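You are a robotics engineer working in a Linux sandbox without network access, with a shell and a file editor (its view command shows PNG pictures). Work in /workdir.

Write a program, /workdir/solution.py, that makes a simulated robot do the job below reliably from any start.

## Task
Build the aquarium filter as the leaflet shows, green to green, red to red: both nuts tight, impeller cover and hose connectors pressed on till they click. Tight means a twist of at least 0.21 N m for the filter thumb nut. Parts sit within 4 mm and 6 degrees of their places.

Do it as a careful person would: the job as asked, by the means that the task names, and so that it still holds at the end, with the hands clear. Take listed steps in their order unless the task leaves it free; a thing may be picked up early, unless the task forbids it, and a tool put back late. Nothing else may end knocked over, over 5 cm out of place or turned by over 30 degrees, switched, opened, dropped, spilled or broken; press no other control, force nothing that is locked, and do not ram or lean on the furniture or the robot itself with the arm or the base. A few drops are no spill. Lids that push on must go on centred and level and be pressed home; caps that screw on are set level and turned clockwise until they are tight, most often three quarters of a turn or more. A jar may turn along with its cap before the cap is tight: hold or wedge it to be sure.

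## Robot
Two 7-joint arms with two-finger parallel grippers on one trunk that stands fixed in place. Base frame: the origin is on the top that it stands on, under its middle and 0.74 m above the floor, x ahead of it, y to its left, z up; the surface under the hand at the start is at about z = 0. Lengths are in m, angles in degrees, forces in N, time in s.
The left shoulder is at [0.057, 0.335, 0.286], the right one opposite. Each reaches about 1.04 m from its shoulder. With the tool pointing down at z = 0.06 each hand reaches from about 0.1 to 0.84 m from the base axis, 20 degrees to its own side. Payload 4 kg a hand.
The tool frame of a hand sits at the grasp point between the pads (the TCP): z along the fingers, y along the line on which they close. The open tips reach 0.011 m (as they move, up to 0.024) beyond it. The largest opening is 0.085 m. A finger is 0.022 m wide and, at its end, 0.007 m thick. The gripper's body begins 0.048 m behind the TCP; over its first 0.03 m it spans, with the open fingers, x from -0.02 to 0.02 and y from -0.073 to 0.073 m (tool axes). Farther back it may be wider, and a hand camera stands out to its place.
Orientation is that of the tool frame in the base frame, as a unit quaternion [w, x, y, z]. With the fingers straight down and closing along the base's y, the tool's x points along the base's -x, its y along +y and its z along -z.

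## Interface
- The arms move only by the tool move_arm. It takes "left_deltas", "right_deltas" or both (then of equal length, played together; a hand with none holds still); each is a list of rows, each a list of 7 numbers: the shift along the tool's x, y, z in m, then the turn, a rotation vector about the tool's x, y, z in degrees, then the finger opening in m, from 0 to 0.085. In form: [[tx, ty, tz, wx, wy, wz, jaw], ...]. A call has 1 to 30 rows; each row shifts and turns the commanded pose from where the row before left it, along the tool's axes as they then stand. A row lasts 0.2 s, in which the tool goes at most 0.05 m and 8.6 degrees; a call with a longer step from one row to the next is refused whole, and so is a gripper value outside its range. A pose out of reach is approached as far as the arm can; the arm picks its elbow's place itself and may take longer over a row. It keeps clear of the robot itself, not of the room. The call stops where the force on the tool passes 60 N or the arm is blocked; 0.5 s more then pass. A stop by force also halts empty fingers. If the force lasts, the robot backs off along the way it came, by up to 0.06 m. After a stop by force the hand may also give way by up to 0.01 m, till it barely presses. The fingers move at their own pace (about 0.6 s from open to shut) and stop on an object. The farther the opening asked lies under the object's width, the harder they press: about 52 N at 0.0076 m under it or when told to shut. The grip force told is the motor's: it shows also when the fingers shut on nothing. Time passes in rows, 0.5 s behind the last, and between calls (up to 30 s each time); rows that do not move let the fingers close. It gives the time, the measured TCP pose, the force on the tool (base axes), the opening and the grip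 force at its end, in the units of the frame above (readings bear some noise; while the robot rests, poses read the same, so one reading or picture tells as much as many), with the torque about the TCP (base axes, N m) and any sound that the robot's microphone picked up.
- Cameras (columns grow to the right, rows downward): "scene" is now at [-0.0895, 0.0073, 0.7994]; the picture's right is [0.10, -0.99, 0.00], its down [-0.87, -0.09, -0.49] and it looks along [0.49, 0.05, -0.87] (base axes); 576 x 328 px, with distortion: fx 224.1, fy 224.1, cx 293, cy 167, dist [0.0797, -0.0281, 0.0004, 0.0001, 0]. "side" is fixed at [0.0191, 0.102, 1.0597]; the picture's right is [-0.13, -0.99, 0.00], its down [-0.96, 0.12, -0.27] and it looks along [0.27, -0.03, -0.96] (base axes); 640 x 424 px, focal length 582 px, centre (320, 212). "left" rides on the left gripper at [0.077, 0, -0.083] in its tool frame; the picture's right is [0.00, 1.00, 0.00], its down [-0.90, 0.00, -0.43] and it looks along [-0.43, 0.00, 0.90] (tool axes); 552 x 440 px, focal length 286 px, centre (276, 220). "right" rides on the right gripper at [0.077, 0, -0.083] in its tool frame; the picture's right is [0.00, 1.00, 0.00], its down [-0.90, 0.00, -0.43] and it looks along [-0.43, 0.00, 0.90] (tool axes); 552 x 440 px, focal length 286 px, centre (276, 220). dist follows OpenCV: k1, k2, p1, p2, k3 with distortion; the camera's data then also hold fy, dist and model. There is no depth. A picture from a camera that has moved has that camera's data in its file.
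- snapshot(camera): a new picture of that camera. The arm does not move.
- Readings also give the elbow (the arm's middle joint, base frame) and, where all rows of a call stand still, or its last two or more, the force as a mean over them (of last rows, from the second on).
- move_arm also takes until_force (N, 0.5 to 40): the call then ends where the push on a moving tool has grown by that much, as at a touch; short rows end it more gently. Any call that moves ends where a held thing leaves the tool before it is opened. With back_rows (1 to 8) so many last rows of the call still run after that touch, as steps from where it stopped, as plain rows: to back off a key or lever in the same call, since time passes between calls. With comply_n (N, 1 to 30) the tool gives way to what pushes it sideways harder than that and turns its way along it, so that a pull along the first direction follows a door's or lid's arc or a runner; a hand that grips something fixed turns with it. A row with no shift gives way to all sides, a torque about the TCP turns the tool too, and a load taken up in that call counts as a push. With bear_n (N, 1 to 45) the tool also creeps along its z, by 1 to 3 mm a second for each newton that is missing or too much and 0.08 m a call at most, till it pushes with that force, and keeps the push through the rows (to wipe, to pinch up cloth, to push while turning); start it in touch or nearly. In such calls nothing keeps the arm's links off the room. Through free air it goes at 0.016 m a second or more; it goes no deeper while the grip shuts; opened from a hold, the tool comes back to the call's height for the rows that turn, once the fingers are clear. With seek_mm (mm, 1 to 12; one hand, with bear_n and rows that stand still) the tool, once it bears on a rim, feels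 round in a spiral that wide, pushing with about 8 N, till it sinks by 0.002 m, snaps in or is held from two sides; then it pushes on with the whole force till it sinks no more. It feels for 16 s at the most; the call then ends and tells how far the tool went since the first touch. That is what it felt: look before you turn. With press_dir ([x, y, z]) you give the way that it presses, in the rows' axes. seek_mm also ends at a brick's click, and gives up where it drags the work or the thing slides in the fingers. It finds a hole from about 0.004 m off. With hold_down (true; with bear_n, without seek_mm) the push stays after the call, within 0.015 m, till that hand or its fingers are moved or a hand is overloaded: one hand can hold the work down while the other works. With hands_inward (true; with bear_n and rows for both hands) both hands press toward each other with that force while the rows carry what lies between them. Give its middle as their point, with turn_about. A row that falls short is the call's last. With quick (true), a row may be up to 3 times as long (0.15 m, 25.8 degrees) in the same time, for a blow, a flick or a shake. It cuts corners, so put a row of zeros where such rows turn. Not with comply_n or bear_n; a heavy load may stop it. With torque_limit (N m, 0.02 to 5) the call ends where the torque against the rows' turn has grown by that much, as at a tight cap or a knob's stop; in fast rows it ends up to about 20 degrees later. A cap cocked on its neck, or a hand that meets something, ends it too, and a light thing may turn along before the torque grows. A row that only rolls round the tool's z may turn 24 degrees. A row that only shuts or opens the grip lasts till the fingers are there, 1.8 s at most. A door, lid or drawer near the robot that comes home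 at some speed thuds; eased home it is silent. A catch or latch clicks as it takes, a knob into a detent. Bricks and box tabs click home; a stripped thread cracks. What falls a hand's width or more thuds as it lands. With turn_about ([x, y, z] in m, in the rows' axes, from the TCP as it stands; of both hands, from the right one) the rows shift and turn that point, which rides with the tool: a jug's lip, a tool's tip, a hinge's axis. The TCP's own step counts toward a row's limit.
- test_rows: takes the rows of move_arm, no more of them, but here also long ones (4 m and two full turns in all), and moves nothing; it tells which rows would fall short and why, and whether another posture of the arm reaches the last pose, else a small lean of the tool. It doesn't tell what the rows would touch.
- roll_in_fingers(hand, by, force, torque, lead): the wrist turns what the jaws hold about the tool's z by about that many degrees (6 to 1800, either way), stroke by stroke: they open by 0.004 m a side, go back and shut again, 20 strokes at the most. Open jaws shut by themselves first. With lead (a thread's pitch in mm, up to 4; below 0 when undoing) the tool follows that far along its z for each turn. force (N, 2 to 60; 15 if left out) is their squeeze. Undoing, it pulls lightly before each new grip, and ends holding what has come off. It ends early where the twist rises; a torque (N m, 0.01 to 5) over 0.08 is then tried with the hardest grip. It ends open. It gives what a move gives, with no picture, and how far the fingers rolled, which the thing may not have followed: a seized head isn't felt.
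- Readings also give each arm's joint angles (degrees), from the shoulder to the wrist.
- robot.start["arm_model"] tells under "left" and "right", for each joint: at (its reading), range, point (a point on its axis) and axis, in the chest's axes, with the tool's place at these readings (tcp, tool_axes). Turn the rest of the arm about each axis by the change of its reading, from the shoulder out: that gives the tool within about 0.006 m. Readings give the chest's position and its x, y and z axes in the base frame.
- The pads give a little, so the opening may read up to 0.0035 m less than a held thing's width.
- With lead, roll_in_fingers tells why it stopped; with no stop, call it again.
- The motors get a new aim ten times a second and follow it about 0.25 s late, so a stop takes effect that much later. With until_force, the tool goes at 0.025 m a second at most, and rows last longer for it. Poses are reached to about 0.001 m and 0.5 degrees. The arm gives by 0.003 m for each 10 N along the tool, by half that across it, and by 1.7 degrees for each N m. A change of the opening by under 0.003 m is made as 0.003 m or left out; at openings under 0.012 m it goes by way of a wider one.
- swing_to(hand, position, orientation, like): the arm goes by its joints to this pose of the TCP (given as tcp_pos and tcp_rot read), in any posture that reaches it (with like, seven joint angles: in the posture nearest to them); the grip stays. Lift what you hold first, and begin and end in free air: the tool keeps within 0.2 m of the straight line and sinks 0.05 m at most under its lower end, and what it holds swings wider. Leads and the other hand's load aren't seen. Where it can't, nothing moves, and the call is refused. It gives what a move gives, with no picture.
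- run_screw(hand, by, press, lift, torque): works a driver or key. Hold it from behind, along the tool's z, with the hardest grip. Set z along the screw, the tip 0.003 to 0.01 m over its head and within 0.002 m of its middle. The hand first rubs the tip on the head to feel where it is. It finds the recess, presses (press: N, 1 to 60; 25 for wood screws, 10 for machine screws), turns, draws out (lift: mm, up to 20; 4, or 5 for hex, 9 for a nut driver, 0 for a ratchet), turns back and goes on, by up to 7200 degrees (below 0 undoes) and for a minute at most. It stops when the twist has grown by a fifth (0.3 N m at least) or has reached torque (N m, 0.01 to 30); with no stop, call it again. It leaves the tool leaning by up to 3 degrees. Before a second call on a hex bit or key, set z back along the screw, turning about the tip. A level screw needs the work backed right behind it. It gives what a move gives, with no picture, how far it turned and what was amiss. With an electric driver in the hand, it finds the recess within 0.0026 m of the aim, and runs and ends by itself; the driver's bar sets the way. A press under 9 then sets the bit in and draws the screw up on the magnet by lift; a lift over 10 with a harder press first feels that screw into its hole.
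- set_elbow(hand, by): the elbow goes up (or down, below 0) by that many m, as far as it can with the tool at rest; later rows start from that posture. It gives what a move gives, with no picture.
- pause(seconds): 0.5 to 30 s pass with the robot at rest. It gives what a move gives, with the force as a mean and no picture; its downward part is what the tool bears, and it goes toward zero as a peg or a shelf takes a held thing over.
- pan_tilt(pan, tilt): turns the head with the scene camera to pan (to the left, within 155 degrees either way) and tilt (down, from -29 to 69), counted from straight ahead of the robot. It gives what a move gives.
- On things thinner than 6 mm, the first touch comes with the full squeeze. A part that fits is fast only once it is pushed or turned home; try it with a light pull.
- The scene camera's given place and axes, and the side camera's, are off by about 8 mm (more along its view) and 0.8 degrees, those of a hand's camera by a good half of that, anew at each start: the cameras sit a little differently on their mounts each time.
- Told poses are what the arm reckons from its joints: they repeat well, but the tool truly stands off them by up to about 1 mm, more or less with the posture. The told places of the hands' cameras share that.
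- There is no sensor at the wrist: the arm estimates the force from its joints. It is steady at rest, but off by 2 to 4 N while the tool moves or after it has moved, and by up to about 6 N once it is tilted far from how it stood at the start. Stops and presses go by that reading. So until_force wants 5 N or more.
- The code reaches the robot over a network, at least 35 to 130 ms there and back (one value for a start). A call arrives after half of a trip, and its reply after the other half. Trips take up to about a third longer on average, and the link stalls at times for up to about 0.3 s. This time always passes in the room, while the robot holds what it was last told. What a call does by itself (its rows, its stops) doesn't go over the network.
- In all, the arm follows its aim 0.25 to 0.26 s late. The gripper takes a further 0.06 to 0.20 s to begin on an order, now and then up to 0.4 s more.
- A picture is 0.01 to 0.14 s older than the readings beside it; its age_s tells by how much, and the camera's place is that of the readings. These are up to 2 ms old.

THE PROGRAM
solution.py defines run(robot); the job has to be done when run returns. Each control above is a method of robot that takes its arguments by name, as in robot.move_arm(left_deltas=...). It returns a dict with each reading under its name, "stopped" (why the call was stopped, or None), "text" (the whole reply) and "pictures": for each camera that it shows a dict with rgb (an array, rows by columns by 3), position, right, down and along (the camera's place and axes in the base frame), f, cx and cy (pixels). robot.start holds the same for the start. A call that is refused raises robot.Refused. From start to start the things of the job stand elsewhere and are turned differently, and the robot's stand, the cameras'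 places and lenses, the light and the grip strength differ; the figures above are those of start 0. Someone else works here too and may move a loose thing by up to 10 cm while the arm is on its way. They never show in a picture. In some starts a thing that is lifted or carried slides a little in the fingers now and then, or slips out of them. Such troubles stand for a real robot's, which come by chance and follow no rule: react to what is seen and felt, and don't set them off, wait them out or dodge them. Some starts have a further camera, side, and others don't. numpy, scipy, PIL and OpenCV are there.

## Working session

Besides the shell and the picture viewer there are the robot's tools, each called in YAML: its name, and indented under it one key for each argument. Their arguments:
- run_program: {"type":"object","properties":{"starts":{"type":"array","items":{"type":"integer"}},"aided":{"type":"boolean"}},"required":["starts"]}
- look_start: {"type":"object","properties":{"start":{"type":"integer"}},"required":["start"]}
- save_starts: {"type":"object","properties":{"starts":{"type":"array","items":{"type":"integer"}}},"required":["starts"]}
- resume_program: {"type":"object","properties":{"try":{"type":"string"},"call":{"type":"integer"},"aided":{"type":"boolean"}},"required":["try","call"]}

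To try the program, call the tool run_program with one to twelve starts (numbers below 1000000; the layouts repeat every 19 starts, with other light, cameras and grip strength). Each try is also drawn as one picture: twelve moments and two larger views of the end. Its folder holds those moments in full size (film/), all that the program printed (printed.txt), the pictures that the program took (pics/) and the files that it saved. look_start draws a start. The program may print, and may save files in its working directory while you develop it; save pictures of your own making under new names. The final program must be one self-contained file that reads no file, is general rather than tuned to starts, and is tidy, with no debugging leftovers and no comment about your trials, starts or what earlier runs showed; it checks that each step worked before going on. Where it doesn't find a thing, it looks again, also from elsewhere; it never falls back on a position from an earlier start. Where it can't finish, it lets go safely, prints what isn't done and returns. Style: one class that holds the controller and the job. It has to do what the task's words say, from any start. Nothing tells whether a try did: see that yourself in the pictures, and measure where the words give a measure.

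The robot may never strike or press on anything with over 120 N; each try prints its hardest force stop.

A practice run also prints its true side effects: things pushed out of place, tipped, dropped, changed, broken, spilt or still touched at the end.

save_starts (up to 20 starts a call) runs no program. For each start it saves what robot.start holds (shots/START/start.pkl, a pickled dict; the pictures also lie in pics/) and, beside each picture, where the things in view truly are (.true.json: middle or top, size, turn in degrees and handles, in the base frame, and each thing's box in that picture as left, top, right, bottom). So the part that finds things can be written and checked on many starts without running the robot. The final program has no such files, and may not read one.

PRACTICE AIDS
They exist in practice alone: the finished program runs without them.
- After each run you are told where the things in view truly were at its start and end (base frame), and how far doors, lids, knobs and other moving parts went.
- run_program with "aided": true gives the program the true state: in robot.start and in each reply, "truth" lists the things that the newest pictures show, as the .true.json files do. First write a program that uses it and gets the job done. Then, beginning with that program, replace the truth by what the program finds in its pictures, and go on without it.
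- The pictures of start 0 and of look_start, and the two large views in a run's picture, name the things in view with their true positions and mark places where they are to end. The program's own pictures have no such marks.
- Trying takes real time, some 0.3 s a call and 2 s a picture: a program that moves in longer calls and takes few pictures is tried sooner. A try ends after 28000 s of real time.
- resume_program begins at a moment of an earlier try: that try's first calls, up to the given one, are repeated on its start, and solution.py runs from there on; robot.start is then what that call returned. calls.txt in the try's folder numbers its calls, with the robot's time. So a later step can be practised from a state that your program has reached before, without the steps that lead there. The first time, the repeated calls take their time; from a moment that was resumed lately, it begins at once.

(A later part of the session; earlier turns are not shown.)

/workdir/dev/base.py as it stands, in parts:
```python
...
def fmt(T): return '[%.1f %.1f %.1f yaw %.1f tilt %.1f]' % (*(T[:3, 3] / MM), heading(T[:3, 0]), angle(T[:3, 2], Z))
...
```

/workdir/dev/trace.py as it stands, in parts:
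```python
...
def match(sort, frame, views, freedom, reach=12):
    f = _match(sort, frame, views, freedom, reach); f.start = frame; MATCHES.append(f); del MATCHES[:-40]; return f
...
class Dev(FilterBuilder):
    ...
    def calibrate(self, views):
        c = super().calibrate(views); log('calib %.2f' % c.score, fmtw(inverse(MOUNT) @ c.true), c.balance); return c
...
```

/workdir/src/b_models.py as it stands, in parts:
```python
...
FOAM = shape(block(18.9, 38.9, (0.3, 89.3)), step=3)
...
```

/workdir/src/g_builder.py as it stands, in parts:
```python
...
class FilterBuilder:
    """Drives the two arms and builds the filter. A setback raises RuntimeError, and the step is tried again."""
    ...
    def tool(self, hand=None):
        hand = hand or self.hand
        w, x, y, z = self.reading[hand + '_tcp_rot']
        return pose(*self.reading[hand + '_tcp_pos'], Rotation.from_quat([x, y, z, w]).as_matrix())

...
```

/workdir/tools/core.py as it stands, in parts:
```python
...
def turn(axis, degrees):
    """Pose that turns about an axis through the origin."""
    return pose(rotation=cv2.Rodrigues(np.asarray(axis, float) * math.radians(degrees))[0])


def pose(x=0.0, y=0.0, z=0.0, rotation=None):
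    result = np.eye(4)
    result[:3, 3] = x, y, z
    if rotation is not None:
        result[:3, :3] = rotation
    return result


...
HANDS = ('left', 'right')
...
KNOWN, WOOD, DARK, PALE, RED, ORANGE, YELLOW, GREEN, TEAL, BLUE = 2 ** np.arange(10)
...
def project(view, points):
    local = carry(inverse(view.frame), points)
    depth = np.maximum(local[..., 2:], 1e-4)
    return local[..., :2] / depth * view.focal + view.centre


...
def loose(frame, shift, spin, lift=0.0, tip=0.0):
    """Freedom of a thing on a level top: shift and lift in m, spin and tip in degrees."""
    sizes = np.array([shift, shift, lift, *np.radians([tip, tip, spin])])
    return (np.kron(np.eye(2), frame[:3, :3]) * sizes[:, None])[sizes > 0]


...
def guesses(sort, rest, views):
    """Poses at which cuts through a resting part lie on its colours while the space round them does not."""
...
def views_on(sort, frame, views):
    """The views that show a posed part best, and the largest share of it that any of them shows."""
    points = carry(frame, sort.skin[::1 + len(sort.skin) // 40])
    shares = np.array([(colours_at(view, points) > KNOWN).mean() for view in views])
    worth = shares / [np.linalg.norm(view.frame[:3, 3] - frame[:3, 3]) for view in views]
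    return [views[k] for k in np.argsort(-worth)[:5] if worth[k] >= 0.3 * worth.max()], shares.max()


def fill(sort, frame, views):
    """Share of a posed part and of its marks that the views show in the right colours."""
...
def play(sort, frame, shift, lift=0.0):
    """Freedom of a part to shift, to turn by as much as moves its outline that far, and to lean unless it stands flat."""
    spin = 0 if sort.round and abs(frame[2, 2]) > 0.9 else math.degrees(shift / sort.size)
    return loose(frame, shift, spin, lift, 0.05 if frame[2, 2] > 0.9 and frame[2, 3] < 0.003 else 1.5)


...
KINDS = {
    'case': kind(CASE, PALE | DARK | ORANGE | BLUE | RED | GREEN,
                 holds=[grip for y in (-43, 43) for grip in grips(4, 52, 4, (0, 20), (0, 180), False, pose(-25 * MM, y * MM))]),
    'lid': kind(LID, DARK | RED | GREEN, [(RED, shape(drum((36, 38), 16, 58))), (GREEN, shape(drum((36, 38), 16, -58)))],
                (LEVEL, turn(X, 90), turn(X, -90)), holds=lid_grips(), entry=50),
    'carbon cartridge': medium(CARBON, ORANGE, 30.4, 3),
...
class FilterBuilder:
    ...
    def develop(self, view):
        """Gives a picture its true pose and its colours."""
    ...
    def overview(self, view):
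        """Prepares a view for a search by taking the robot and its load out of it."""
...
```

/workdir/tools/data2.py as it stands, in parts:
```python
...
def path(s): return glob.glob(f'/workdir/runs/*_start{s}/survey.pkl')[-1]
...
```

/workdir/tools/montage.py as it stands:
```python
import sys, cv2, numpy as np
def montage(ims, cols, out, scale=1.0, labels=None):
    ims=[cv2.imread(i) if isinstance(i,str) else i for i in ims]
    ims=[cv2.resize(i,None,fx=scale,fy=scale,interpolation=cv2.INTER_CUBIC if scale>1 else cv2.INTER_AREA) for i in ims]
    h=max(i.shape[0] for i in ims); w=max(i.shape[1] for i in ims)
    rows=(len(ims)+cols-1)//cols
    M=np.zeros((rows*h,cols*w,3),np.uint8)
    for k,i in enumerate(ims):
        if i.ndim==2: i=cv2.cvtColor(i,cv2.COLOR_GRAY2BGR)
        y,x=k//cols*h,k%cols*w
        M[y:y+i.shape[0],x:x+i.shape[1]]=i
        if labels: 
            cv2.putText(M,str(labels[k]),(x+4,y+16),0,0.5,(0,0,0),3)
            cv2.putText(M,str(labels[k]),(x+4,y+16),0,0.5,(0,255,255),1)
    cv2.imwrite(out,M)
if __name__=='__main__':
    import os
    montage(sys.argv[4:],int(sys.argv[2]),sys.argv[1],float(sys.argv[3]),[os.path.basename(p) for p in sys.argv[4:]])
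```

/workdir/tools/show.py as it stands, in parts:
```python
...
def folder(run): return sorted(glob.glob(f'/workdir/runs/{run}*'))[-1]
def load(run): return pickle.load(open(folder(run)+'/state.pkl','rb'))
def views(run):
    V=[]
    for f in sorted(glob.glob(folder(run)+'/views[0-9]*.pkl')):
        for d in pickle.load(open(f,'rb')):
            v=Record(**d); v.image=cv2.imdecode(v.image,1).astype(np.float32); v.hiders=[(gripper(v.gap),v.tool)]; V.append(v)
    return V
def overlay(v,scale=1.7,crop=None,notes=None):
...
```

View /workdir/runs/017_start87/film.png

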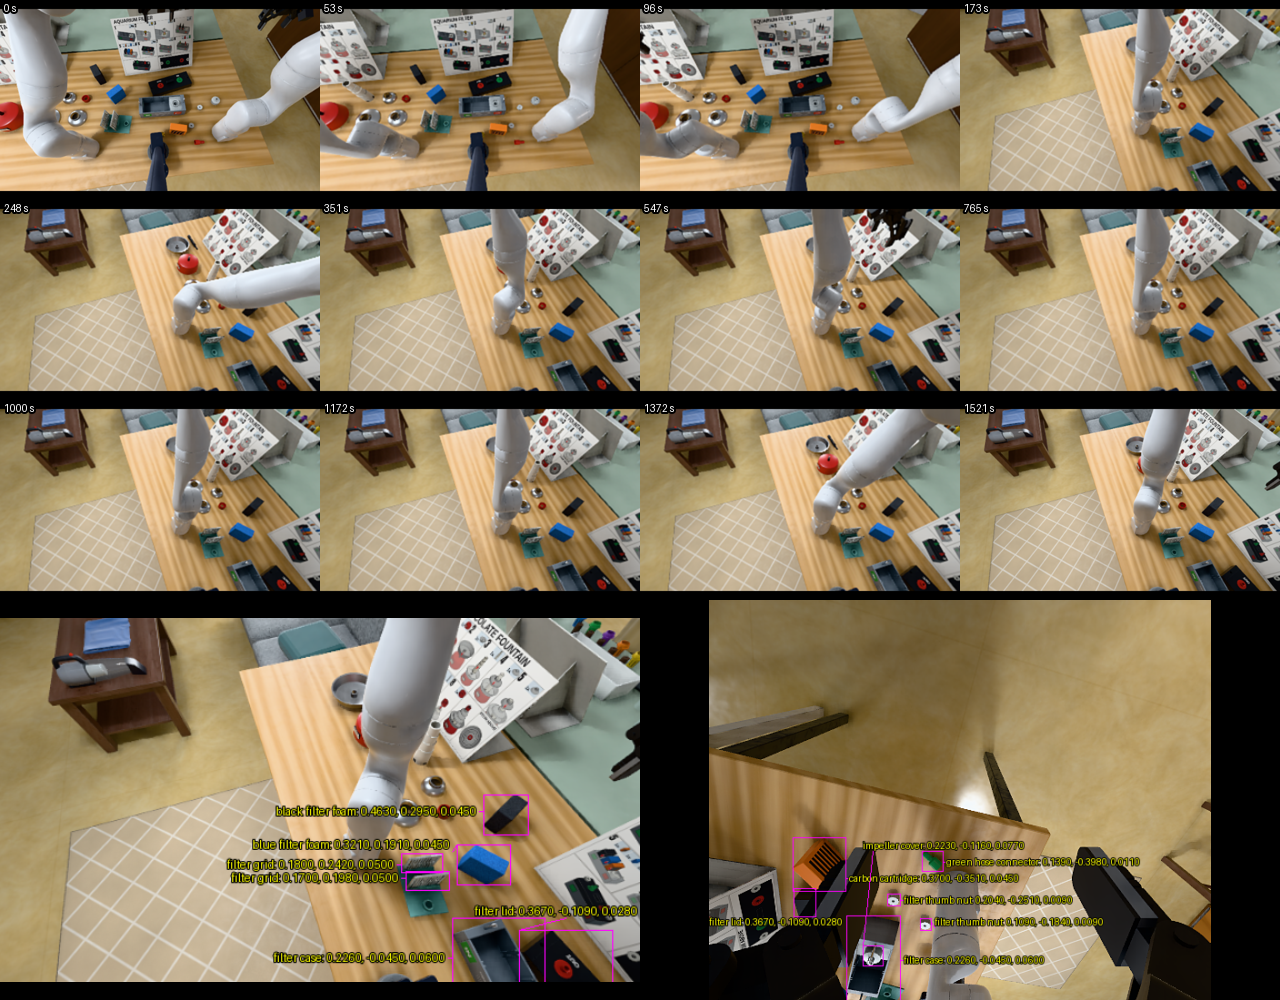

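```bash
cd /workdir && cat tools/lib.py; cat tools/plan1.py; cat src/c_fit.py
```

```text
import glob,os,sys,pickle,json
sys.path.insert(0,'/workdir/tools')
from montage import montage
SRC=''.join(open(f).read() for f in sorted(glob.glob('/workdir/src/[a-y]_*.py')))
if open('/workdir/tools/core.py').read()!=SRC: open('/workdir/tools/core.%d'%os.getpid(),'w').write(SRC); os.rename('/workdir/tools/core.%d'%os.getpid(),'/workdir/tools/core.py')
from core import *
import core
def draw(view,items,scale=2,crop=None,gain=1.3,hiders=True):
    im=np.clip(view.image[...,::-1],0,255)/255.; im=(255*im**(1/gain)).astype(np.uint8)
    pts=[]
    for form,frame in items:
        p=probe(form,frame,view,view.hiders if hiders else [],2)
        if p is not None: pts.append((p.pixels,(p.weight*(np.abs(p.offset)<0.8)).max(1)))
    x0,y0,x1,y1=0,0,im.shape[1],im.shape[0]
    if crop and pts:
        a=np.concatenate([p for p,_ in pts]); c=(a.min(0)+a.max(0))/2; h=max(a.max(0)-a.min(0))/2+12
        x0,y0=c-h; scale=crop/(2*h); size=(crop,crop)
    else: size=(int(x1*scale),int(y1*scale))
    im=cv2.warpAffine(im,np.array([[scale,0,-x0*scale],[0,scale,-y0*scale]]),size,flags=cv2.INTER_CUBIC)
    for p,w in pts:
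        for q,k in zip(p,w): cv2.circle(im,tuple(np.rint((q-[x0,y0])*scale*16).astype(int)),16,(0,255,0) if k>0.4 else (255,0,255),-1,cv2.LINE_AA,4)
    return im
# offline: survey from a recorded dataset, then plan every step
from lib import *
_src=open('/workdir/dev/base.py').read(); exec(_src[_src.index('def fmt('):_src.index('class Spy')])
import time
def stocked(s):
    if s>28:
        import show
        run=('012_start%d' if s<38 else '015_start%d')%s; b=FilterBuilder(Record(start=show.load(run)['start'])); V=[v for v in show.views(run)[:18] if v.tool[2,3]>0.41]
    else:
      d=pickle.load(open(glob.glob(f'/workdir/runs/010_start{s}/survey.pkl')[-1],'rb')); b=FilterBuilder(Record(start=d['start'])); V=[]
      for e in d['views']:
        v=Record(**e); v.image=cv2.imdecode(v.image,1).astype(np.float32)
        v.body=np.concatenate([b.frame_balls()]+[beads(forward(b.chains[h],v.joints[h])[1][1:6],0.05) for h in HANDS]); V.append(v)
    b.tour=lambda hand,goals:[v for v in V if v.hand==hand]; b.survey(); return b
def cached(s,fresh=False):
    f=f'/tmp/stock{s}.pkl'
    if fresh or not os.path.exists(f):
        b=stocked(s); pickle.dump((b.robot.start,[(p.frame,p.lost) for p in b.parts],b.clutter,b.spots),open(f,'wb'))
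    st,P,c,sp=pickle.load(open(f,'rb')); b=FilterBuilder(Record(start=st)); b.clutter,b.spots=c,sp
    for p,(f,l) in zip(b.parts,P): p.frame,p.lost=f,l
    return b
class Dry(FilterBuilder):
    """Plans with instant moves."""
    def call(self,control,**k):
        if control=='pan_tilt': self.reading['head pan, tilt']=[k['pan'],60]; self.txt+=' pan%d'%k['pan']
    def grasp(self,way):
        way.part.frame=way.part.frame@way.twin; self.hand=way.hand; self.load=way; way.taken=way.part.frame@inverse(way.hold); self.aims[way.hand]=way.taken
        self.txt+=' %s%s%d %.1f'%('' if way.part.name==self.now else way.part.name[:5]+':',way.hand[0],way.grip.lean,way.cost)
    pick=grasp
    def move(self,goal,pace=0): self.aims[self.hand]=goal
    def let_go(self): self.load.part.frame=self.aim@self.load.hold; self.load=None
    def look(self): pass
    def track(self,*a): pass
    def set_down(self,frame): self.load.part.frame=frame; self.load=None; self.txt+='>t%.0f'%angle(frame[:3,2],Z)
def plan(b,s):
    b.__class__=Dry; b.txt='cramp %.1f'%b.cramp(b.filter.frame); b.now=''; t0=time.process_time()
    try: b.make_room(); b.clear_round_case()
    except RuntimeError as e: b.txt+=' ***%s'%e
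    b.txt+=' %.1f %.0fs'%(b.cramp(b.filter.frame),time.process_time()-t0)
    for name,x,z in LEAFLET:
        t=time.process_time(); part=[p for p in b.parts if p.name==name][0]; seat=pose(x*MM,0,z*MM); b.txt+='|'+name[:5]; b.now=name
        try: b.fetch(part,seat); b.txt+='+%.1f'%b.seating(b.load,seat)[0]
        except RuntimeError as e: b.txt+=' ***%s'%e
        b.load=None; b.parts=[p for p in b.parts if p is not part]; b.filter.sort=with_part(b.filter.sort,part.sort,seat); dt=time.process_time()-t
        b.txt+=' %.0fs'%dt if dt>5 else ''
    print(s,b.txt,'total %.0fs'%(time.process_time()-t0),flush=True)
if __name__=='__main__':
    for s in map(int,sys.argv[1:]): plan(cached(s,'FRESH' in os.environ),s)


# ---------------------------------------------------------------- fitting shapes to pictures

def project(view, points):
    local = carry(inverse(view.frame), points)
    depth = np.maximum(local[..., 2:], 1e-4)
    return local[..., :2] / depth * view.focal + view.centre


def sample(image, pixels, outside=0.0):
    """Bilinear values of an image at an array of (column, row) places."""
    flat = pixels.reshape(-1, pixels.shape[-2], 2).astype(np.float32)
    values = cv2.remap(image, flat, None, cv2.INTER_LINEAR, borderValue=(outside,) * 3)
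    return values.reshape(pixels.shape[:-1] + image.shape[2:])


def visible(view, points):
    """Which points lie inside the picture with nothing known in front of them."""
    pixels, eye, middle = project(view, points), view.frame[:3, 3], points.mean(0)
    shown = ((pixels > 4) & (pixels < 2 * view.centre - 4)).all(1)
    sight = np.linspace(eye, middle, 30)
    for form, frame in view.hiders:
        back = inverse(frame)
        near = carry(back, sight)
        apart = np.maximum(form.corners.min(0) - near, near - form.corners.max(0)).max(1).min()
        if shown.any() and apart < np.ptp(points, axis=0).max():
            shown[shown] = ~hidden(form, carry(back, points[shown]), carry(back, eye), 0.5 * MM)
    return shown


def probe(form, frame, view, reach):
    """Looks across each visible edge of a posed shape for edges in the picture.

    Gives how far (pixels) each edge point moves across its edge for a twist of the shape in its own
    frame, and for each half pixel up to the reach the weight and exact offset of a picture edge.
    A crease between two faces in view often shows no contrast, so it has half the share of an outline.
    """
    to_camera = inverse(view.frame) @ frame
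    edges = edges_from(form, inverse(to_camera)[:3, 3])
    edges = edges[visible(view, carry(frame, edges[:, 0]))]
    if not len(edges):
        return None
    pixels, local = project(view, carry(frame, edges[:, 0])), carry(to_camera, edges[:, 0])
    lens = np.concatenate([np.broadcast_to(np.eye(2), (len(local), 2, 2)), -local[:, :2, None] / local[:, 2:, None]], 2)
    lens = lens * view.focal / local[:, 2:, None] @ to_camera[:3, :3]
    along = (lens @ np.cross(edges[:, 1], edges[:, 2])[..., None])[..., 0]
    length = np.linalg.norm(along, axis=1, keepdims=True) + 1e-9
    along /= length
    across = along[:, ::-1] * (1, -1)
    shift = np.einsum('ni,nij->nj', across, lens)
    crease = np.einsum('nij,nj->ni', edges[:, 1:] @ to_camera[:3, :3].T, local).max(1) < -0.03 * local[:, 2]
    offsets = np.arange(-reach - 1, reach + 1.1, 0.5)
    line = pixels[:, None] + offsets[:, None] * across[:, None]
    profile = sum(sample(view.image, line + step * along[:, None]) for step in (-1, 0, 1)) / 3
    slope = np.linalg.norm(profile[:, 2:] - profile[:, :-2], axis=2)
    before, here, after = slope[:, :-2], slope[:, 1:-1], slope[:, 2:]
    peak = (here > before) & (here >= after)
    exact = offsets[2:-2] + np.where(peak, 0.25 * (before - after) / np.minimum(before + after - 2 * here, -1e-6), 0)
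    return Record(moves=np.c_[shift, np.cross(edges[:, 0], shift)], offset=exact, pixels=pixels,
                  weight=peak * here ** 2 / (here ** 2 + EDGE_CONTRAST ** 2),
                  share=np.minimum(1, length[:, 0] * form.step / 3) * np.where(crease, 0.5, 1))


def search(probed, moves, reach):
    """Step, in units of its own spread, that lays the most edge points on picture edges."""
    rng = np.random.default_rng(0)
    pick = rng.permutation(len(moves))[:500]
    moves, share, weight = np.float32(moves[pick]), probed.share[pick], np.float32(probed.weight[pick])

    def rate(steps, blur):
        bell = np.exp(-0.5 * (np.arange(-8, 9) / 2 / blur) ** 2, dtype=np.float32)
        padded = np.pad(weight, ((0, 0), (8, 8)))
        field = np.max([value * padded[:, k:k + weight.shape[1]] for k, value in enumerate(bell)], 0)
        field[:, [0, -1]] = field.mean()
        bins = np.clip(2 * (np.float32(steps) @ moves.T + reach) + 0.5, 0, field.shape[1] - 1).astype(np.int32)
        return field[np.arange(len(moves)), bins] @ share / share.sum() - 0.004 * (steps ** 2).sum(-1)

    steps, seeds = 1.2 * rng.normal(size=(2500, moves.shape[1])), []
    steps = steps[np.argsort(-rate(steps, 1.8))]
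    while len(seeds) < 12 and len(steps):
        seeds.append(steps[0])
        steps = steps[np.linalg.norm((steps - steps[0]) * np.std(moves, 0), axis=1) > 1.5]
    best = np.array(seeds)
    for blur, size in ((1.4, 0.35), (1.0, 0.17), (0.7, 0.08)):
        trials = best[:, None] + size * rng.normal(size=(len(best), 80, moves.shape[1]))
        trials[:, 0] = best
        scores = rate(trials, blur)
        best = trials[np.arange(len(best)), scores.argmax(1)]
    return best[scores.max(1).argmax()]


def settle(moves, probed, so_far, widths):
    """Least squares step to the nearest picture edges, and how well each edge point then agrees."""
    step = np.zeros(moves.shape[1])
    for width in widths:
        near = probed.weight * np.exp(-0.5 * ((probed.offset - (moves @ step)[:, None]) / width) ** 2)
        total = near.sum(1)
        weight = probed.share * total / (total + 0.15) / EDGE_NOISE ** 2
        aim = (near * probed.offset).sum(1) / (total + 1e-9)
        grip = (moves.T * weight) @ moves + np.eye(len(step))
        step = np.linalg.solve(grip, moves.T @ (weight * aim) - so_far)
    return step, near.max(1), grip


def merge(probes):
    return Record(**{key: np.concatenate([getattr(one, key) for one in probes])
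                     for key in ('moves', 'offset', 'weight', 'share')})


def fit(form, frame, views, freedom, reach=12):
    """Moves a shape onto its edges in the views.

    The rows of freedom are the twists, in the shape's frame, that it may make, each as large as it is unsure.
    Gives the pose, the share of the edges that agree, and how many edge points were in view.
    """
    so_far, found = np.zeros(len(freedom)), Record(frame=frame, score=0.0, count=0)
    for widths in ([None] if reach > 3 else []) + [(1.5, 1.2, 1.0), (1.0, 0.8, 0.7, 0.7)]:
        placed = frame @ nudge(so_far @ freedom)
        probes = [probe(form, placed, view, 4 if widths else reach) for view in views]
        if not any(probes):
            return found
        probed = merge([one for one in probes if one])
        moves = probed.moves @ freedom.T
        if widths is None:
            so_far = so_far + search(probed, moves, reach)
        else:
            step, agree, grip = settle(moves, probed, so_far, widths)
            so_far = so_far + step
    return Record(frame=frame @ nudge(so_far @ freedom), score=agree @ probed.share / probed.share.sum(),
                  count=probed.share.sum(), doubt=freedom.T @ np.linalg.inv(grip) @ freedom)


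def loose(frame, shift, spin, lift=0.0, tip=0.0):
    """Freedom of a thing on a level top: shift and lift in m, spin and tip in degrees."""
    sizes = np.array([shift, shift, lift, *np.radians([tip, tip, spin])])
    return (np.kron(np.eye(2), frame[:3, :3]) * sizes[:, None])[sizes > 0]
```

```bash
cd /workdir && cat > tools/sv.py <<'EOF'
# survey of a run, offline
from lib import *
import show
_src=open('/workdir/dev/base.py').read(); exec(_src[_src.index('def fmt('):_src.index('class Spy')])
def survey_views(run):
    st=show.load(run); b=FilterBuilder(Record(start=st['start'])); V=[]
    for f in sorted(glob.glob(show.folder(run)+'/views[0-9]*.pkl'))[:2]:
        for d in pickle.load(open(f,'rb')):
            v=Record(**d)
            if v.tool[2,3]>0.41 and v.n<66: v.image=cv2.imdecode(v.image,1).astype(np.float32); V.append(v)
    return b,V[:18]
PAL={0:(0,0,0),KNOWN:(90,0,90),WOOD:(90,150,200),DARK:(60,60,60),PALE:(230,230,230),BLUE:(255,80,0),GREEN:(0,200,0),TEAL:(170,170,0),RED:(0,0,255),ORANGE:(0,120,255),YELLOW:(0,255,255)}
def paint(c):
    o=np.zeros(c.shape+(3,),np.uint8)
    for k,x in PAL.items(): o[c==k]=x
    return o
EOF
cat > /tmp/t1.py <<'EOF'
import sys; sys.path.insert(0,'/workdir/tools')
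from sv import *
b,V=survey_views('017_start87')
for h in HANDS: b.cameras[h]=b.calibrate([v for v in V if v.hand==h]); print(b.cameras[h].balance)
V=[b.overview(b.develop(v)) for v in V]
ims=[];lab=[]
for v in V:
    p=project(v,np.array([[0.321,0.191,0.085]]))[0]
    if (p>0).all() and (p<[552,440]).all():
        px=(v.image*b.cameras[v.hand].balance)[int(p[1]),int(p[0])]
        print(v.n,v.hand,p.round(),px.round(),cv2.cvtColor(np.float32(px)[None,None]/255,cv2.COLOR_RGB2HSV)[0,0].round(2),v.colours[int(p[1]),int(p[0])])
        ims+=[np.uint8(np.clip(v.image*b.cameras[v.hand].balance,0,255))[...,::-1],paint(v.colours)]; lab+=[str(v.n)]*2
montage(ims[:12],4,'/workdir/view/a.png',0.7,lab)
EOF
python3 /tmp/t1.py
```

```text
[1.158192  1.1188811 1.0106384]
[1.273292  1.28      1.2337662]
21 right [103. 274.] [ 39. 131. 221.] [209.87   0.82   0.87] 512
24 right [44. 86.] [ 45. 145. 241.] [209.37   0.81   0.94] 512
30 right [485. 188.] [ 43. 142. 239.] [209.77   0.82   0.94] 512
37 left [264. 379.] [ 20.  90. 145.] [206.44   0.86   0.57] 512
40 left [105. 163.] [ 43. 130. 207.] [208.26   0.79   0.81] 512
43 left [409. 134.] [ 41. 123. 196.] [208.16   0.79   0.77] 512
46 left [421. 276.] [ 15.  84. 137.] [206.24   0.89   0.54] 512
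49 left [238. 276.] [ 32. 114. 183.] [207.43   0.82   0.72] 512
52 left [226.  97.] [ 41. 124. 198.] [208.14   0.8    0.78] 512
55 left [293. 258.] [ 38. 117. 185.] [207.59   0.79   0.73] 512
58 left [323. 194.] [ 42. 128. 201.] [207.69   0.79   0.79] 512
```

View /workdir/view/a.png

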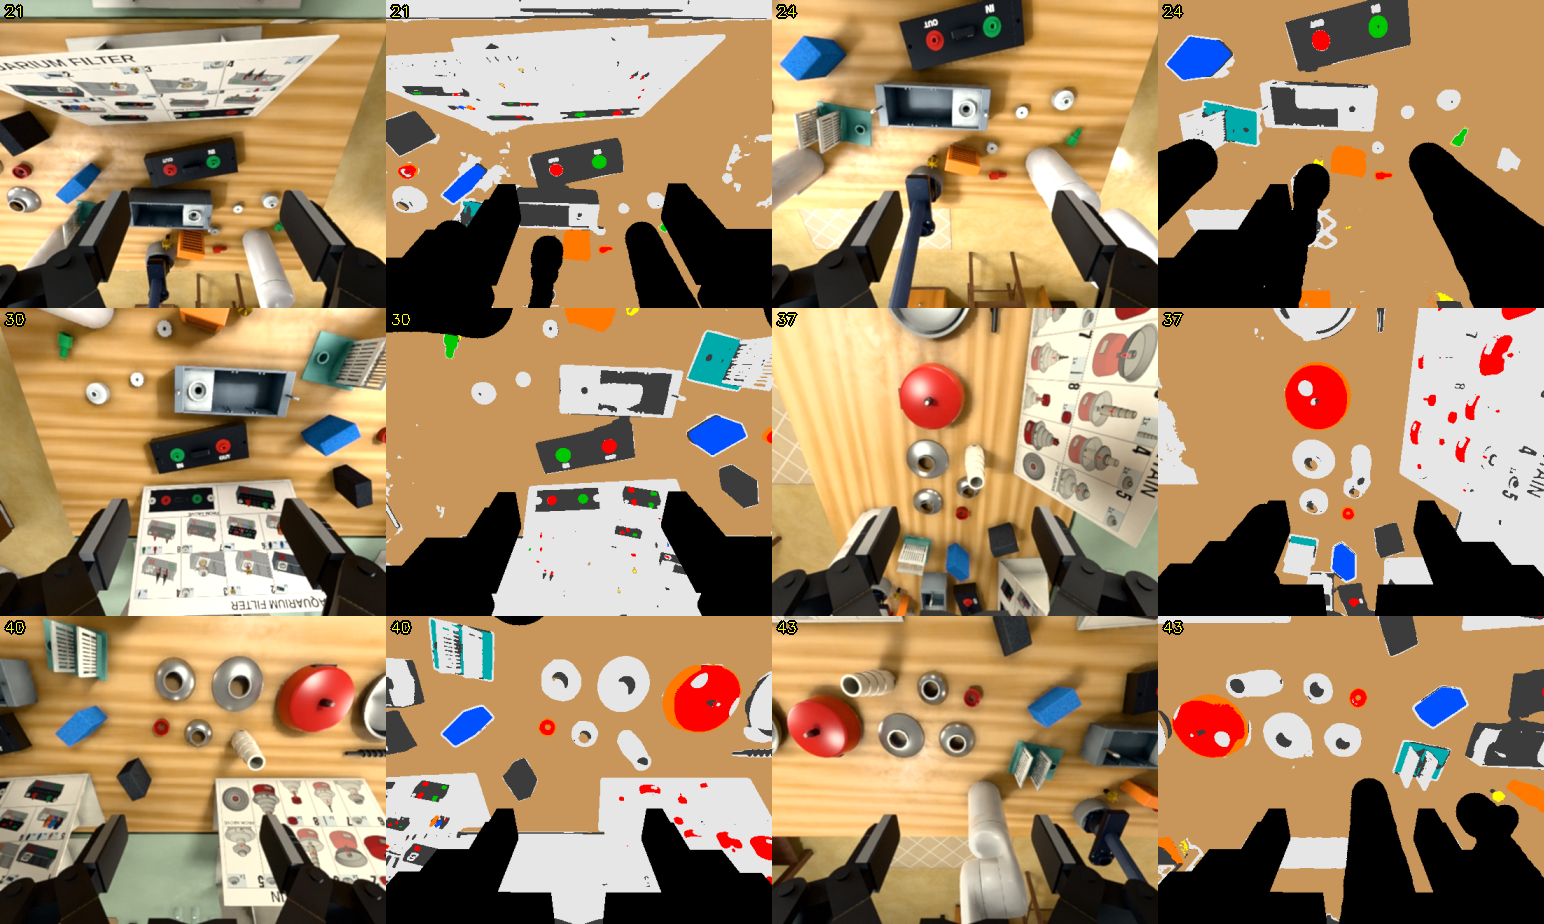

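```bash
cd /workdir && cat > /tmp/t1.py <<'EOF'
import sys; sys.path.insert(0,'/workdir/tools')
from sv import *
b,V=survey_views('017_start87')
for h in HANDS: b.cameras[h]=b.calibrate([v for v in V if v.hand==h]); print(b.cameras[h].balance)
V=[b.overview(b.develop(v)) for v in V]
for name in ('blue foam','stand','black foam','case'):
  sort=KINDS[name]
  ranked = sorted(((2 * score + fill(sort, frame, views_on(sort, frame, V)[0]), frame) for rest in sort.rests for score, frame in guesses(sort, rest, V)), key=lambda guess: -guess[0])
  for s,f in ranked[:3]:
    m=match(sort,f,V,play(sort,f,0.004),8); print(name,'%.2f'%s,fmt(f),fmt(m.frame),'%.2f %.2f'%(m.score,m.fill),[(v.hand[0],v.n) for v in views_on(sort,f,V)[0]])
  f=ranked[0][1]
  for h in HANDS:
    m=match(sort,f,[v for v in V if v.hand==h],play(sort,f,0.004),8); print('   ',h,fmt(m.frame),'%.2f %.2f'%(m.score,m.fill))
    m=match(sort,f,[v for v in V if v.hand==h],loose(f,0.004,4,0.004,1),8); print('   ',h,fmt(m.frame),'%.2f %.2f'%(m.score,m.fill))
f=pose(0.321,0.191,0)@turn(Z,37)
ims=[show.overlay(v,4,tuple(np.r_[project(v,np.array([[0.321,0.191,0.045]]))[0]-45,project(v,np.array([[0.321,0.191,0.045]]))[0]+45]),[(FOAM,f)]) for v in V if v.n in (21,24,30,37,40,43,46,49,52,55,58)]
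montage(ims,4,'/workdir/view/a.png',1)
EOF
python3 /tmp/t1.py; grep -E "^(track|load|confirm)" runs/017_start87/log.txt | cut -c1-200; cat src/b_models.py
```

```text
[1.158192  1.1188811 1.0106384]
[1.273292  1.28      1.2337662]
blue foam 2.26 [324.0 192.0 -0.3 yaw 40.0 tilt 0.0] [321.0 190.9 -0.3 yaw 37.6 tilt 0.0] 0.38 0.99 [('l', 52), ('l', 58), ('l', 43), ('l', 55), ('l', 40)]
blue foam 2.25 [348.8 157.7 38.9 yaw -140.0 tilt 90.0] [346.3 161.2 38.9 yaw -143.2 tilt 91.1] 0.41 0.95 [('l', 52), ('l', 58), ('l', 43), ('l', 55), ('r', 24)]
blue foam 1.65 [312.2 151.9 18.9 yaw 80.0 tilt 90.0] [317.1 144.2 18.9 yaw 159.9 tilt 89.7] 0.20 0.65 [('l', 52), ('l', 58), ('l', 43), ('l', 55), ('r', 24)]
    left [321.0 190.9 -0.3 yaw 37.6 tilt 0.0] 0.38 0.99
    left [321.6 190.6 -4.2 yaw 37.1 tilt 1.2] 0.55 1.00
    right [322.8 191.9 -0.3 yaw 36.9 tilt 0.0] 0.64 1.00
    right [323.0 193.2 -2.6 yaw 36.9 tilt 0.2] 0.68 1.00
stand 1.84 [168.0 196.0 0.0 yaw -102.0 tilt 0.0] [170.4 192.9 0.0 yaw -102.4 tilt 0.0] 0.41 0.83 [('l', 58), ('l', 52), ('l', 40), ('l', 43), ('r', 30)]
stand 1.67 [168.0 196.0 0.0 yaw 78.0 tilt 0.0] [170.4 193.1 0.0 yaw 78.2 tilt 0.0] 0.34 0.66 [('l', 58), ('l', 52), ('l', 43), ('l', 40), ('r', 30)]
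stand 1.46 [156.0 132.0 0.0 yaw 78.0 tilt 0.0] [156.7 131.0 0.0 yaw 77.2 tilt 0.0] 0.21 0.74 [('l', 58), ('l', 52), ('r', 30), ('r', 24), ('l', 55)]
    left [167.3 193.0 0.0 yaw -101.5 tilt 0.0] 0.38 0.82
    left [172.2 192.9 2.6 yaw -102.1 tilt 2.7] 0.45 0.81
    right [170.2 194.2 0.0 yaw -102.2 tilt 0.0] 0.51 0.99
    right [170.0 194.9 -1.8 yaw -102.5 tilt 0.7] 0.52 0.99
black foam 2.33 [464.0 296.0 -0.3 yaw 120.0 tilt 0.0] [463.5 295.2 -0.3 yaw 113.0 tilt 0.0] 0.48 0.99 [('l', 46), ('l', 49), ('l', 40), ('l', 58), ('l', 55)]
black foam 2.29 [425.2 273.6 38.9 yaw 120.0 tilt 90.0] [417.7 273.8 38.9 yaw 113.2 tilt 88.5] 0.38 0.93 [('l', 43), ('l', 49), ('l', 46), ('l', 40), ('l', 58)]
black foam 2.06 [412.1 -104.2 18.9 yaw -170.0 tilt 90.0] [411.2 -102.0 18.9 yaw 25.7 tilt 92.0] 0.35 1.00 [('l', 55), ('r', 24), ('r', 27), ('r', 21), ('r', 30)]
    left [463.5 295.2 -0.3 yaw 113.0 tilt 0.0] 0.48 0.99
    left [462.6 296.1 -3.9 yaw 113.6 tilt 0.3] 0.55 1.00
    right [464.4 295.6 -0.3 yaw 115.3 tilt 0.0] 0.63 1.00
    right [464.3 295.9 -0.6 yaw 115.2 tilt 0.4] 0.62 1.00
case 2.25 [224.0 -44.0 0.0 yaw 90.0 tilt 0.0] [225.0 -45.0 0.0 yaw 87.3 tilt 0.1] 0.46 1.00 [('r', 30), ('r', 24), ('r', 27), ('l', 55), ('l', 58)]
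case 2.25 [224.0 -44.0 0.0 yaw -90.0 tilt 0.0] [224.9 -45.3 0.0 yaw -92.7 tilt 0.1] 0.57 1.00 [('r', 30), ('r', 24), ('r', 27), ('l', 55), ('l', 58)]
case 2.20 [364.0 -108.0 0.0 yaw 102.0 tilt 0.0] [365.4 -108.9 0.0 yaw 100.9 tilt 0.0] 0.18 0.98 [('r', 24), ('r', 27), ('r', 30), ('l', 52), ('r', 21)]
    left [227.2 -45.8 0.0 yaw 87.2 tilt 0.0] 0.37 1.00
    left [226.8 -45.9 -2.9 yaw 87.2 tilt 0.6] 0.38 1.00
    right [225.5 -44.6 0.0 yaw 87.3 tilt 0.0] 0.46 1.00
    right [225.1 -44.4 -1.1 yaw 87.3 tilt 0.3] 0.47 1.00
track carbon cartridge score 0.80 fill 0.99 n 135 (-1.51 -1.50 -0.11 | 0.01 0.00 -0.86) [89.5 -107.0 -0.1 yaw 164.5 tilt 0.0] ERR 0.5 -0.0 -0.1 tilt 0/0 
track carbon cartridge score 0.81 fill 0.99 n 135 (-0.15 0.12 -0.26 | 0.00 0.01 -0.03) [89.6 -107.2 -0.4 yaw 164.4 tilt 0.0] ERR 0.7 -0.2 -0.4 tilt 0/0 
load carbon cartridge score 0.81 fill 0.96 n 109 tries 1 change (-0.11 -0.32 -0.31 | -0.53 0.04 0.32) ERR 0.2 -0.5 0.1 tilt 1/1
load carbon cartridge score 0.83 fill 0.89 n 113 tries 1 change (-0.40 0.01 -0.01 | 0.02 0.18 0.06) ERR -0.6 -0.2 0.4 tilt 1/0
track impeller score 0.64 fill 0.96 n 144 (-0.41 0.47 -0.11 | 0.00 -0.00 7.16) [76.6 -27.1 -0.1 yaw 175.6 tilt 0.0] ERR 0.6 -0.1 -0.6 tilt 0/0 
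track impeller score 0.64 fill 0.97 n 196 (0.14 -0.41 0.14 | 0.00 -0.00 -0.29) [76.5 -26.7 0.0 yaw 175.3 tilt 0.0] ERR 0.5 0.3 -0.5 tilt 0/0 
load impeller score 0.56 fill 0.84 n 171 tries 1 change (-0.51 -0.05 -0.71 | -0.09 -0.02 -0.18) ERR -0.2 0.2 -0.4 tilt 0/0
load impeller score 0.77 fill 0.74 n 172 tries 1 change (0.66 -0.00 -0.96 | -0.06 -0.11 -0.07) ERR -0.1 -0.0 0.6 tilt 0/0
track case score 0.66 fill 0.99 n 431 (-0.16 0.62 -0.82 | -0.00 -0.08 0.33) [225.5 -45.1 -0.8 yaw -92.4 tilt 0.0] ERR -0.5 -0.1 -0.8 tilt 0/0 
load impeller score 0.73 fill 0.65 n 171 tries 1 change (-0.51 0.01 0.56 | 0.02 0.26 -0.03) ERR -0.1 0.5 0.6 tilt 0/0
track case score 0.61 fill 0.99 n 369 (-0.11 0.15 -0.04 | -0.00 -0.03 0.02) [225.7 -45.0 -0.9 yaw -92.4 tilt 0.1] ERR -0.3 0.0 -0.9 tilt 0/0 
track case score 0.63 fill 0.99 n 859 (0.40 -0.28 0.25 | -0.01 -0.07 0.01) [225.4 -45.4 -0.6 yaw -92.4 tilt 0.1] ERR -0.6 -0.3 -0.6 tilt 0/0 
confirm impeller  off [0.  0.1 0.6] leeway 0.007 tilt 0.0 ERR -0.4 -0.3 0.1 tilt 0/0
track cover score 0.77 fill 0.99 n 134 (-0.72 -0.58 0.91 | 0.00 0.01 -0.00) [233.5 -346.7 0.9 yaw 90.0 tilt 0.0] ERR -0.5 -0.6 0.4 tilt 0/0 
track cover score 0.76 fill 0.99 n 144 (-0.09 -0.19 0.06 | -0.00 0.01 -0.00) [233.7 -346.7 1.0 yaw 90.0 tilt 0.0] ERR -0.3 -0.7 0.5 tilt 0/0 
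load cover score 0.67 fill 0.99 n 141 tries 1 change (-0.73 0.02 0.30 | 0.01 0.44 0.01) ERR -0.3 0.4 0.2 tilt 1/0
load cover score 0.68 fill 0.99 n 141 tries 1 change (0.35 -0.06 -0.28 | -0.00 -0.10 -0.00) ERR 1.1 -0.2 0.2 tilt 0/1
track cover score 0.84 fill 0.99 n 140 (0.09 0.24 0.82 | -0.00 -0.00 -0.00) [280.0 -440.3 0.8 yaw -150.0 tilt 0.0] ERR 0.0 0.7 0.3 tilt 0/0 
track cover score 0.80 fill 0.99 n 148 (-0.25 0.01 0.25 | -0.00 0.00 0.00) [280.3 -440.1 1.1 yaw -150.0 tilt 0.0] ERR 0.3 0.8 0.6 tilt 0/0 
load cover score 0.72 fill 0.99 n 115 tries 1 change (-0.85 -0.09 -0.19 | 0.08 0.24 -0.00) ERR -0.1 0.5 0.7 tilt 0/0
load cover score 0.69 fill 0.99 n 115 tries 1 change (0.02 0.03 -0.10 | 0.04 0.08 -0.00) ERR 0.3 1.2 1.7 tilt 0/1
track case score 0.61 fill 0.93 n 527 (-0.79 0.71 0.87 | -0.02 0.01 -0.34) [226.1 -44.7 0.3 yaw -92.7 tilt 0.1] ERR 0.2 0.5 0.3 tilt 0/0 
load cover score 0.70 fill 0.99 n 115 tries 1 change (-0.07 -0.00 0.05 | -0.03 0.02 0.00) ERR 1.1 0.3 1.2 tilt 0/1
track case score 0.60 fill 0.99 n 543 (0.09 0.17 -0.16 | -0.02 0.05 0.03) [226.3 -44.8 0.1 yaw -92.7 tilt 0.1] ERR 0.4 0.3 0.1 tilt 0/0 


EDGE_CONTRAST = 8.0
EDGE_NOISE = 1.0
ELBOW_SWINGS = np.tile(np.arange(-60, 61, 10), 2)
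LEVEL = np.eye(4)
DOWN = pose(rotation=np.diag([-1.0, 1.0, -1.0]))
HANDS = ('left', 'right')
OTHER = {'left': 'right', 'right': 'left'}
PARKING = {'left': pose(0.15, 0.72, 0.42) @ turn(Z, -105) @ DOWN, 'right': pose(0.15, -0.72, 0.42) @ turn(Z, 105) @ DOWN}
OPEN = 0.085
BITE = 0.008
MOUNT = pose(0.077, 0, -0.083) @ turn(Y, -25.48) @ turn(Z, 90)
MOUNT_DOUBT = np.diag([0.003, 0.003, 0.007, *np.radians([0.4] * 3)])
BODY_MARGIN = 0.002
TRAVEL_HEIGHT = 0.2
SURVEY_HEIGHT = 0.42
SURVEY = [(0.25, 0.65, 180), (0.35, 0.7, -90), (0.3, 0.45, 0), (0.3, 0.38, 180), (0.55, 0.45, 180), (0.55, 0.12, 180),
          (0.25, 0.12, 180), (0.35, 0, 90), (0.25, 0.12, 0)]
GIVE = 0.0003
RIM = 0.07
SNAP_ON = ('cover', 'red connector', 'green connector')
PITCH = 2
THREAD = 1700
TIGHT = 0.3
TRIES = 9
KNOWN, WOOD, DARK, PALE, RED, ORANGE, YELLOW, GREEN, TEAL, BLUE = 2 ** np.arange(10)
WOOD_COLOUR = np.array([205, 160, 95], np.float32)
CELL = 0.004
MAP_CORNER, MAP_SIZE = np.array([-0.16, -0.96]), (240, 480)


def fingertip(gap):
    """How far the fingertips reach beyond the TCP at an opening."""
    return math.sqrt(0.0575 ** 2 - (gap / 2 - 0.0057) ** 2) - 0.033


CASE = shape(block((-119, -100), 45, (0, 70)), block((100, 119), 45, (0, 70)),
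             block(100, (-45, -41), (0, 70)), block(100, (41, 45), (0, 70)), block(100, 41, (0, 6), drawn=False),
             block((41, 100), 41, (6, 60)), drum((60, 68), 19.5, 71), ring(68, 16.5, 71),
             drum((70, 120), 3, -110), drum((70, 120), 3, 110),
             *[block((x - 1.5, x + 1.5), y, (6, 68)) for x in (-56.4, -48.2, -2.7, 5.5) for y in ((-41, -37.3), (37.3, 41))], step=3)
LID = shape(block(119, 45, (0, 36)), block(21.5, 6, (36, 55.5)), *[s for x in (-58, 58) for s in
            (drum((36, 47.5), 7.1, x), ring(36.7, 17.4, x), ring(47.5, 4.4, x))], ring(36, 4.1, -110), ring(36, 4.1, 110), step=3)
FOAM = shape(block(18.9, 38.9, (0.3, 89.3)), step=3)
CARBON = shape(block(15.2, 39.3, (0, 90)), step=3)
GRID = shape(block(2, 40, (0, 90)), step=3)
STAND = shape(block(65, 48, (0, 5)), drum((5, 22), 10.4, 45), ring(22, 8, 45),
              *[block((x - 1.5, x + 1.5), 35, (5, 26)) for x in (-54.5, -45.5, -9.5, -0.5)], step=3)
COVER = shape(drum((0, 20.5), 22), drum((20.5, 33), 8), ring(33, 5.3))
NUT = shape(drum((0, 4), 8), drum((4, 17), 13.75), ring(0, 3.5), ring(17, 3.5), step=1.5)
IMPELLER = shape(drum((0, 28), 7), drum((28, 30), 14.5), drum((30, 43), 4.9),
                 *[block(14.3, 1, (30, 43), turn(Z, a)) for a in (0, 60, 120)], step=1.5)
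CONNECTOR = shape(drum((0, 22), 11.8), drum((22, 24.5), (11.8, 9), drawn=False), ring(0, 7.7), drum((24.5, 42), 6.7, drawn=False),
                  drum((42, 48), (7.6, 6.3), drawn=False), drum((29, 42), 7.6), ring(48, 6.3), ring(48, 4.7), step=1.5)


PADS = lines(*[((x0, side * y0, z0), (x1, side * y1, z1)) for side in (-1, 1) for x0, y0, z0, x1, y1, z1 in (
    (-11, 43.05, -25, -11, 43.05, 4), (-5, 43.05, 10.9, 5, 43.05, 10.9), (11, 44.3, -25, 11, 44.3, 5),
    (11, 49.55, -25, 11, 49.55, -5), (11, 45, -26.9, 11, 49, -26.9))])


@functools.lru_cache
def gripper(gap, whole=False):
    """The fingers and their linkage at an opening; whole, also the camera and the wrist."""
    tip, side = fingertip(gap) / MM, gap / 2 / MM
    boxes = [(11, (side, side + 7), (tip - 38, tip)), (8, (side + 7, side + 11), (tip - 40, tip - 9)),
             (19, (side + 2, side + 17), (tip - 60, tip - 39)), (14, (side, side + 30), (tip - 60, tip - 46)),
             (20, (min(side, 10), 73), (-100, tip - 58))]
    solids = [block(x, sorted(way * np.array(y)), z, drawn=False) for x, y, z in boxes for way in (-1, 1)]
    solids += [block(32, 42, (-140, -64), drawn=False)]
    if whole:
        solids += [block((30, 97), 18, (-108, -66), drawn=False), block((30, 84), 47, (-168, -125), drawn=False),
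                   drum((-350, -120), 49, drawn=False)]
    return shape(*solids)
```

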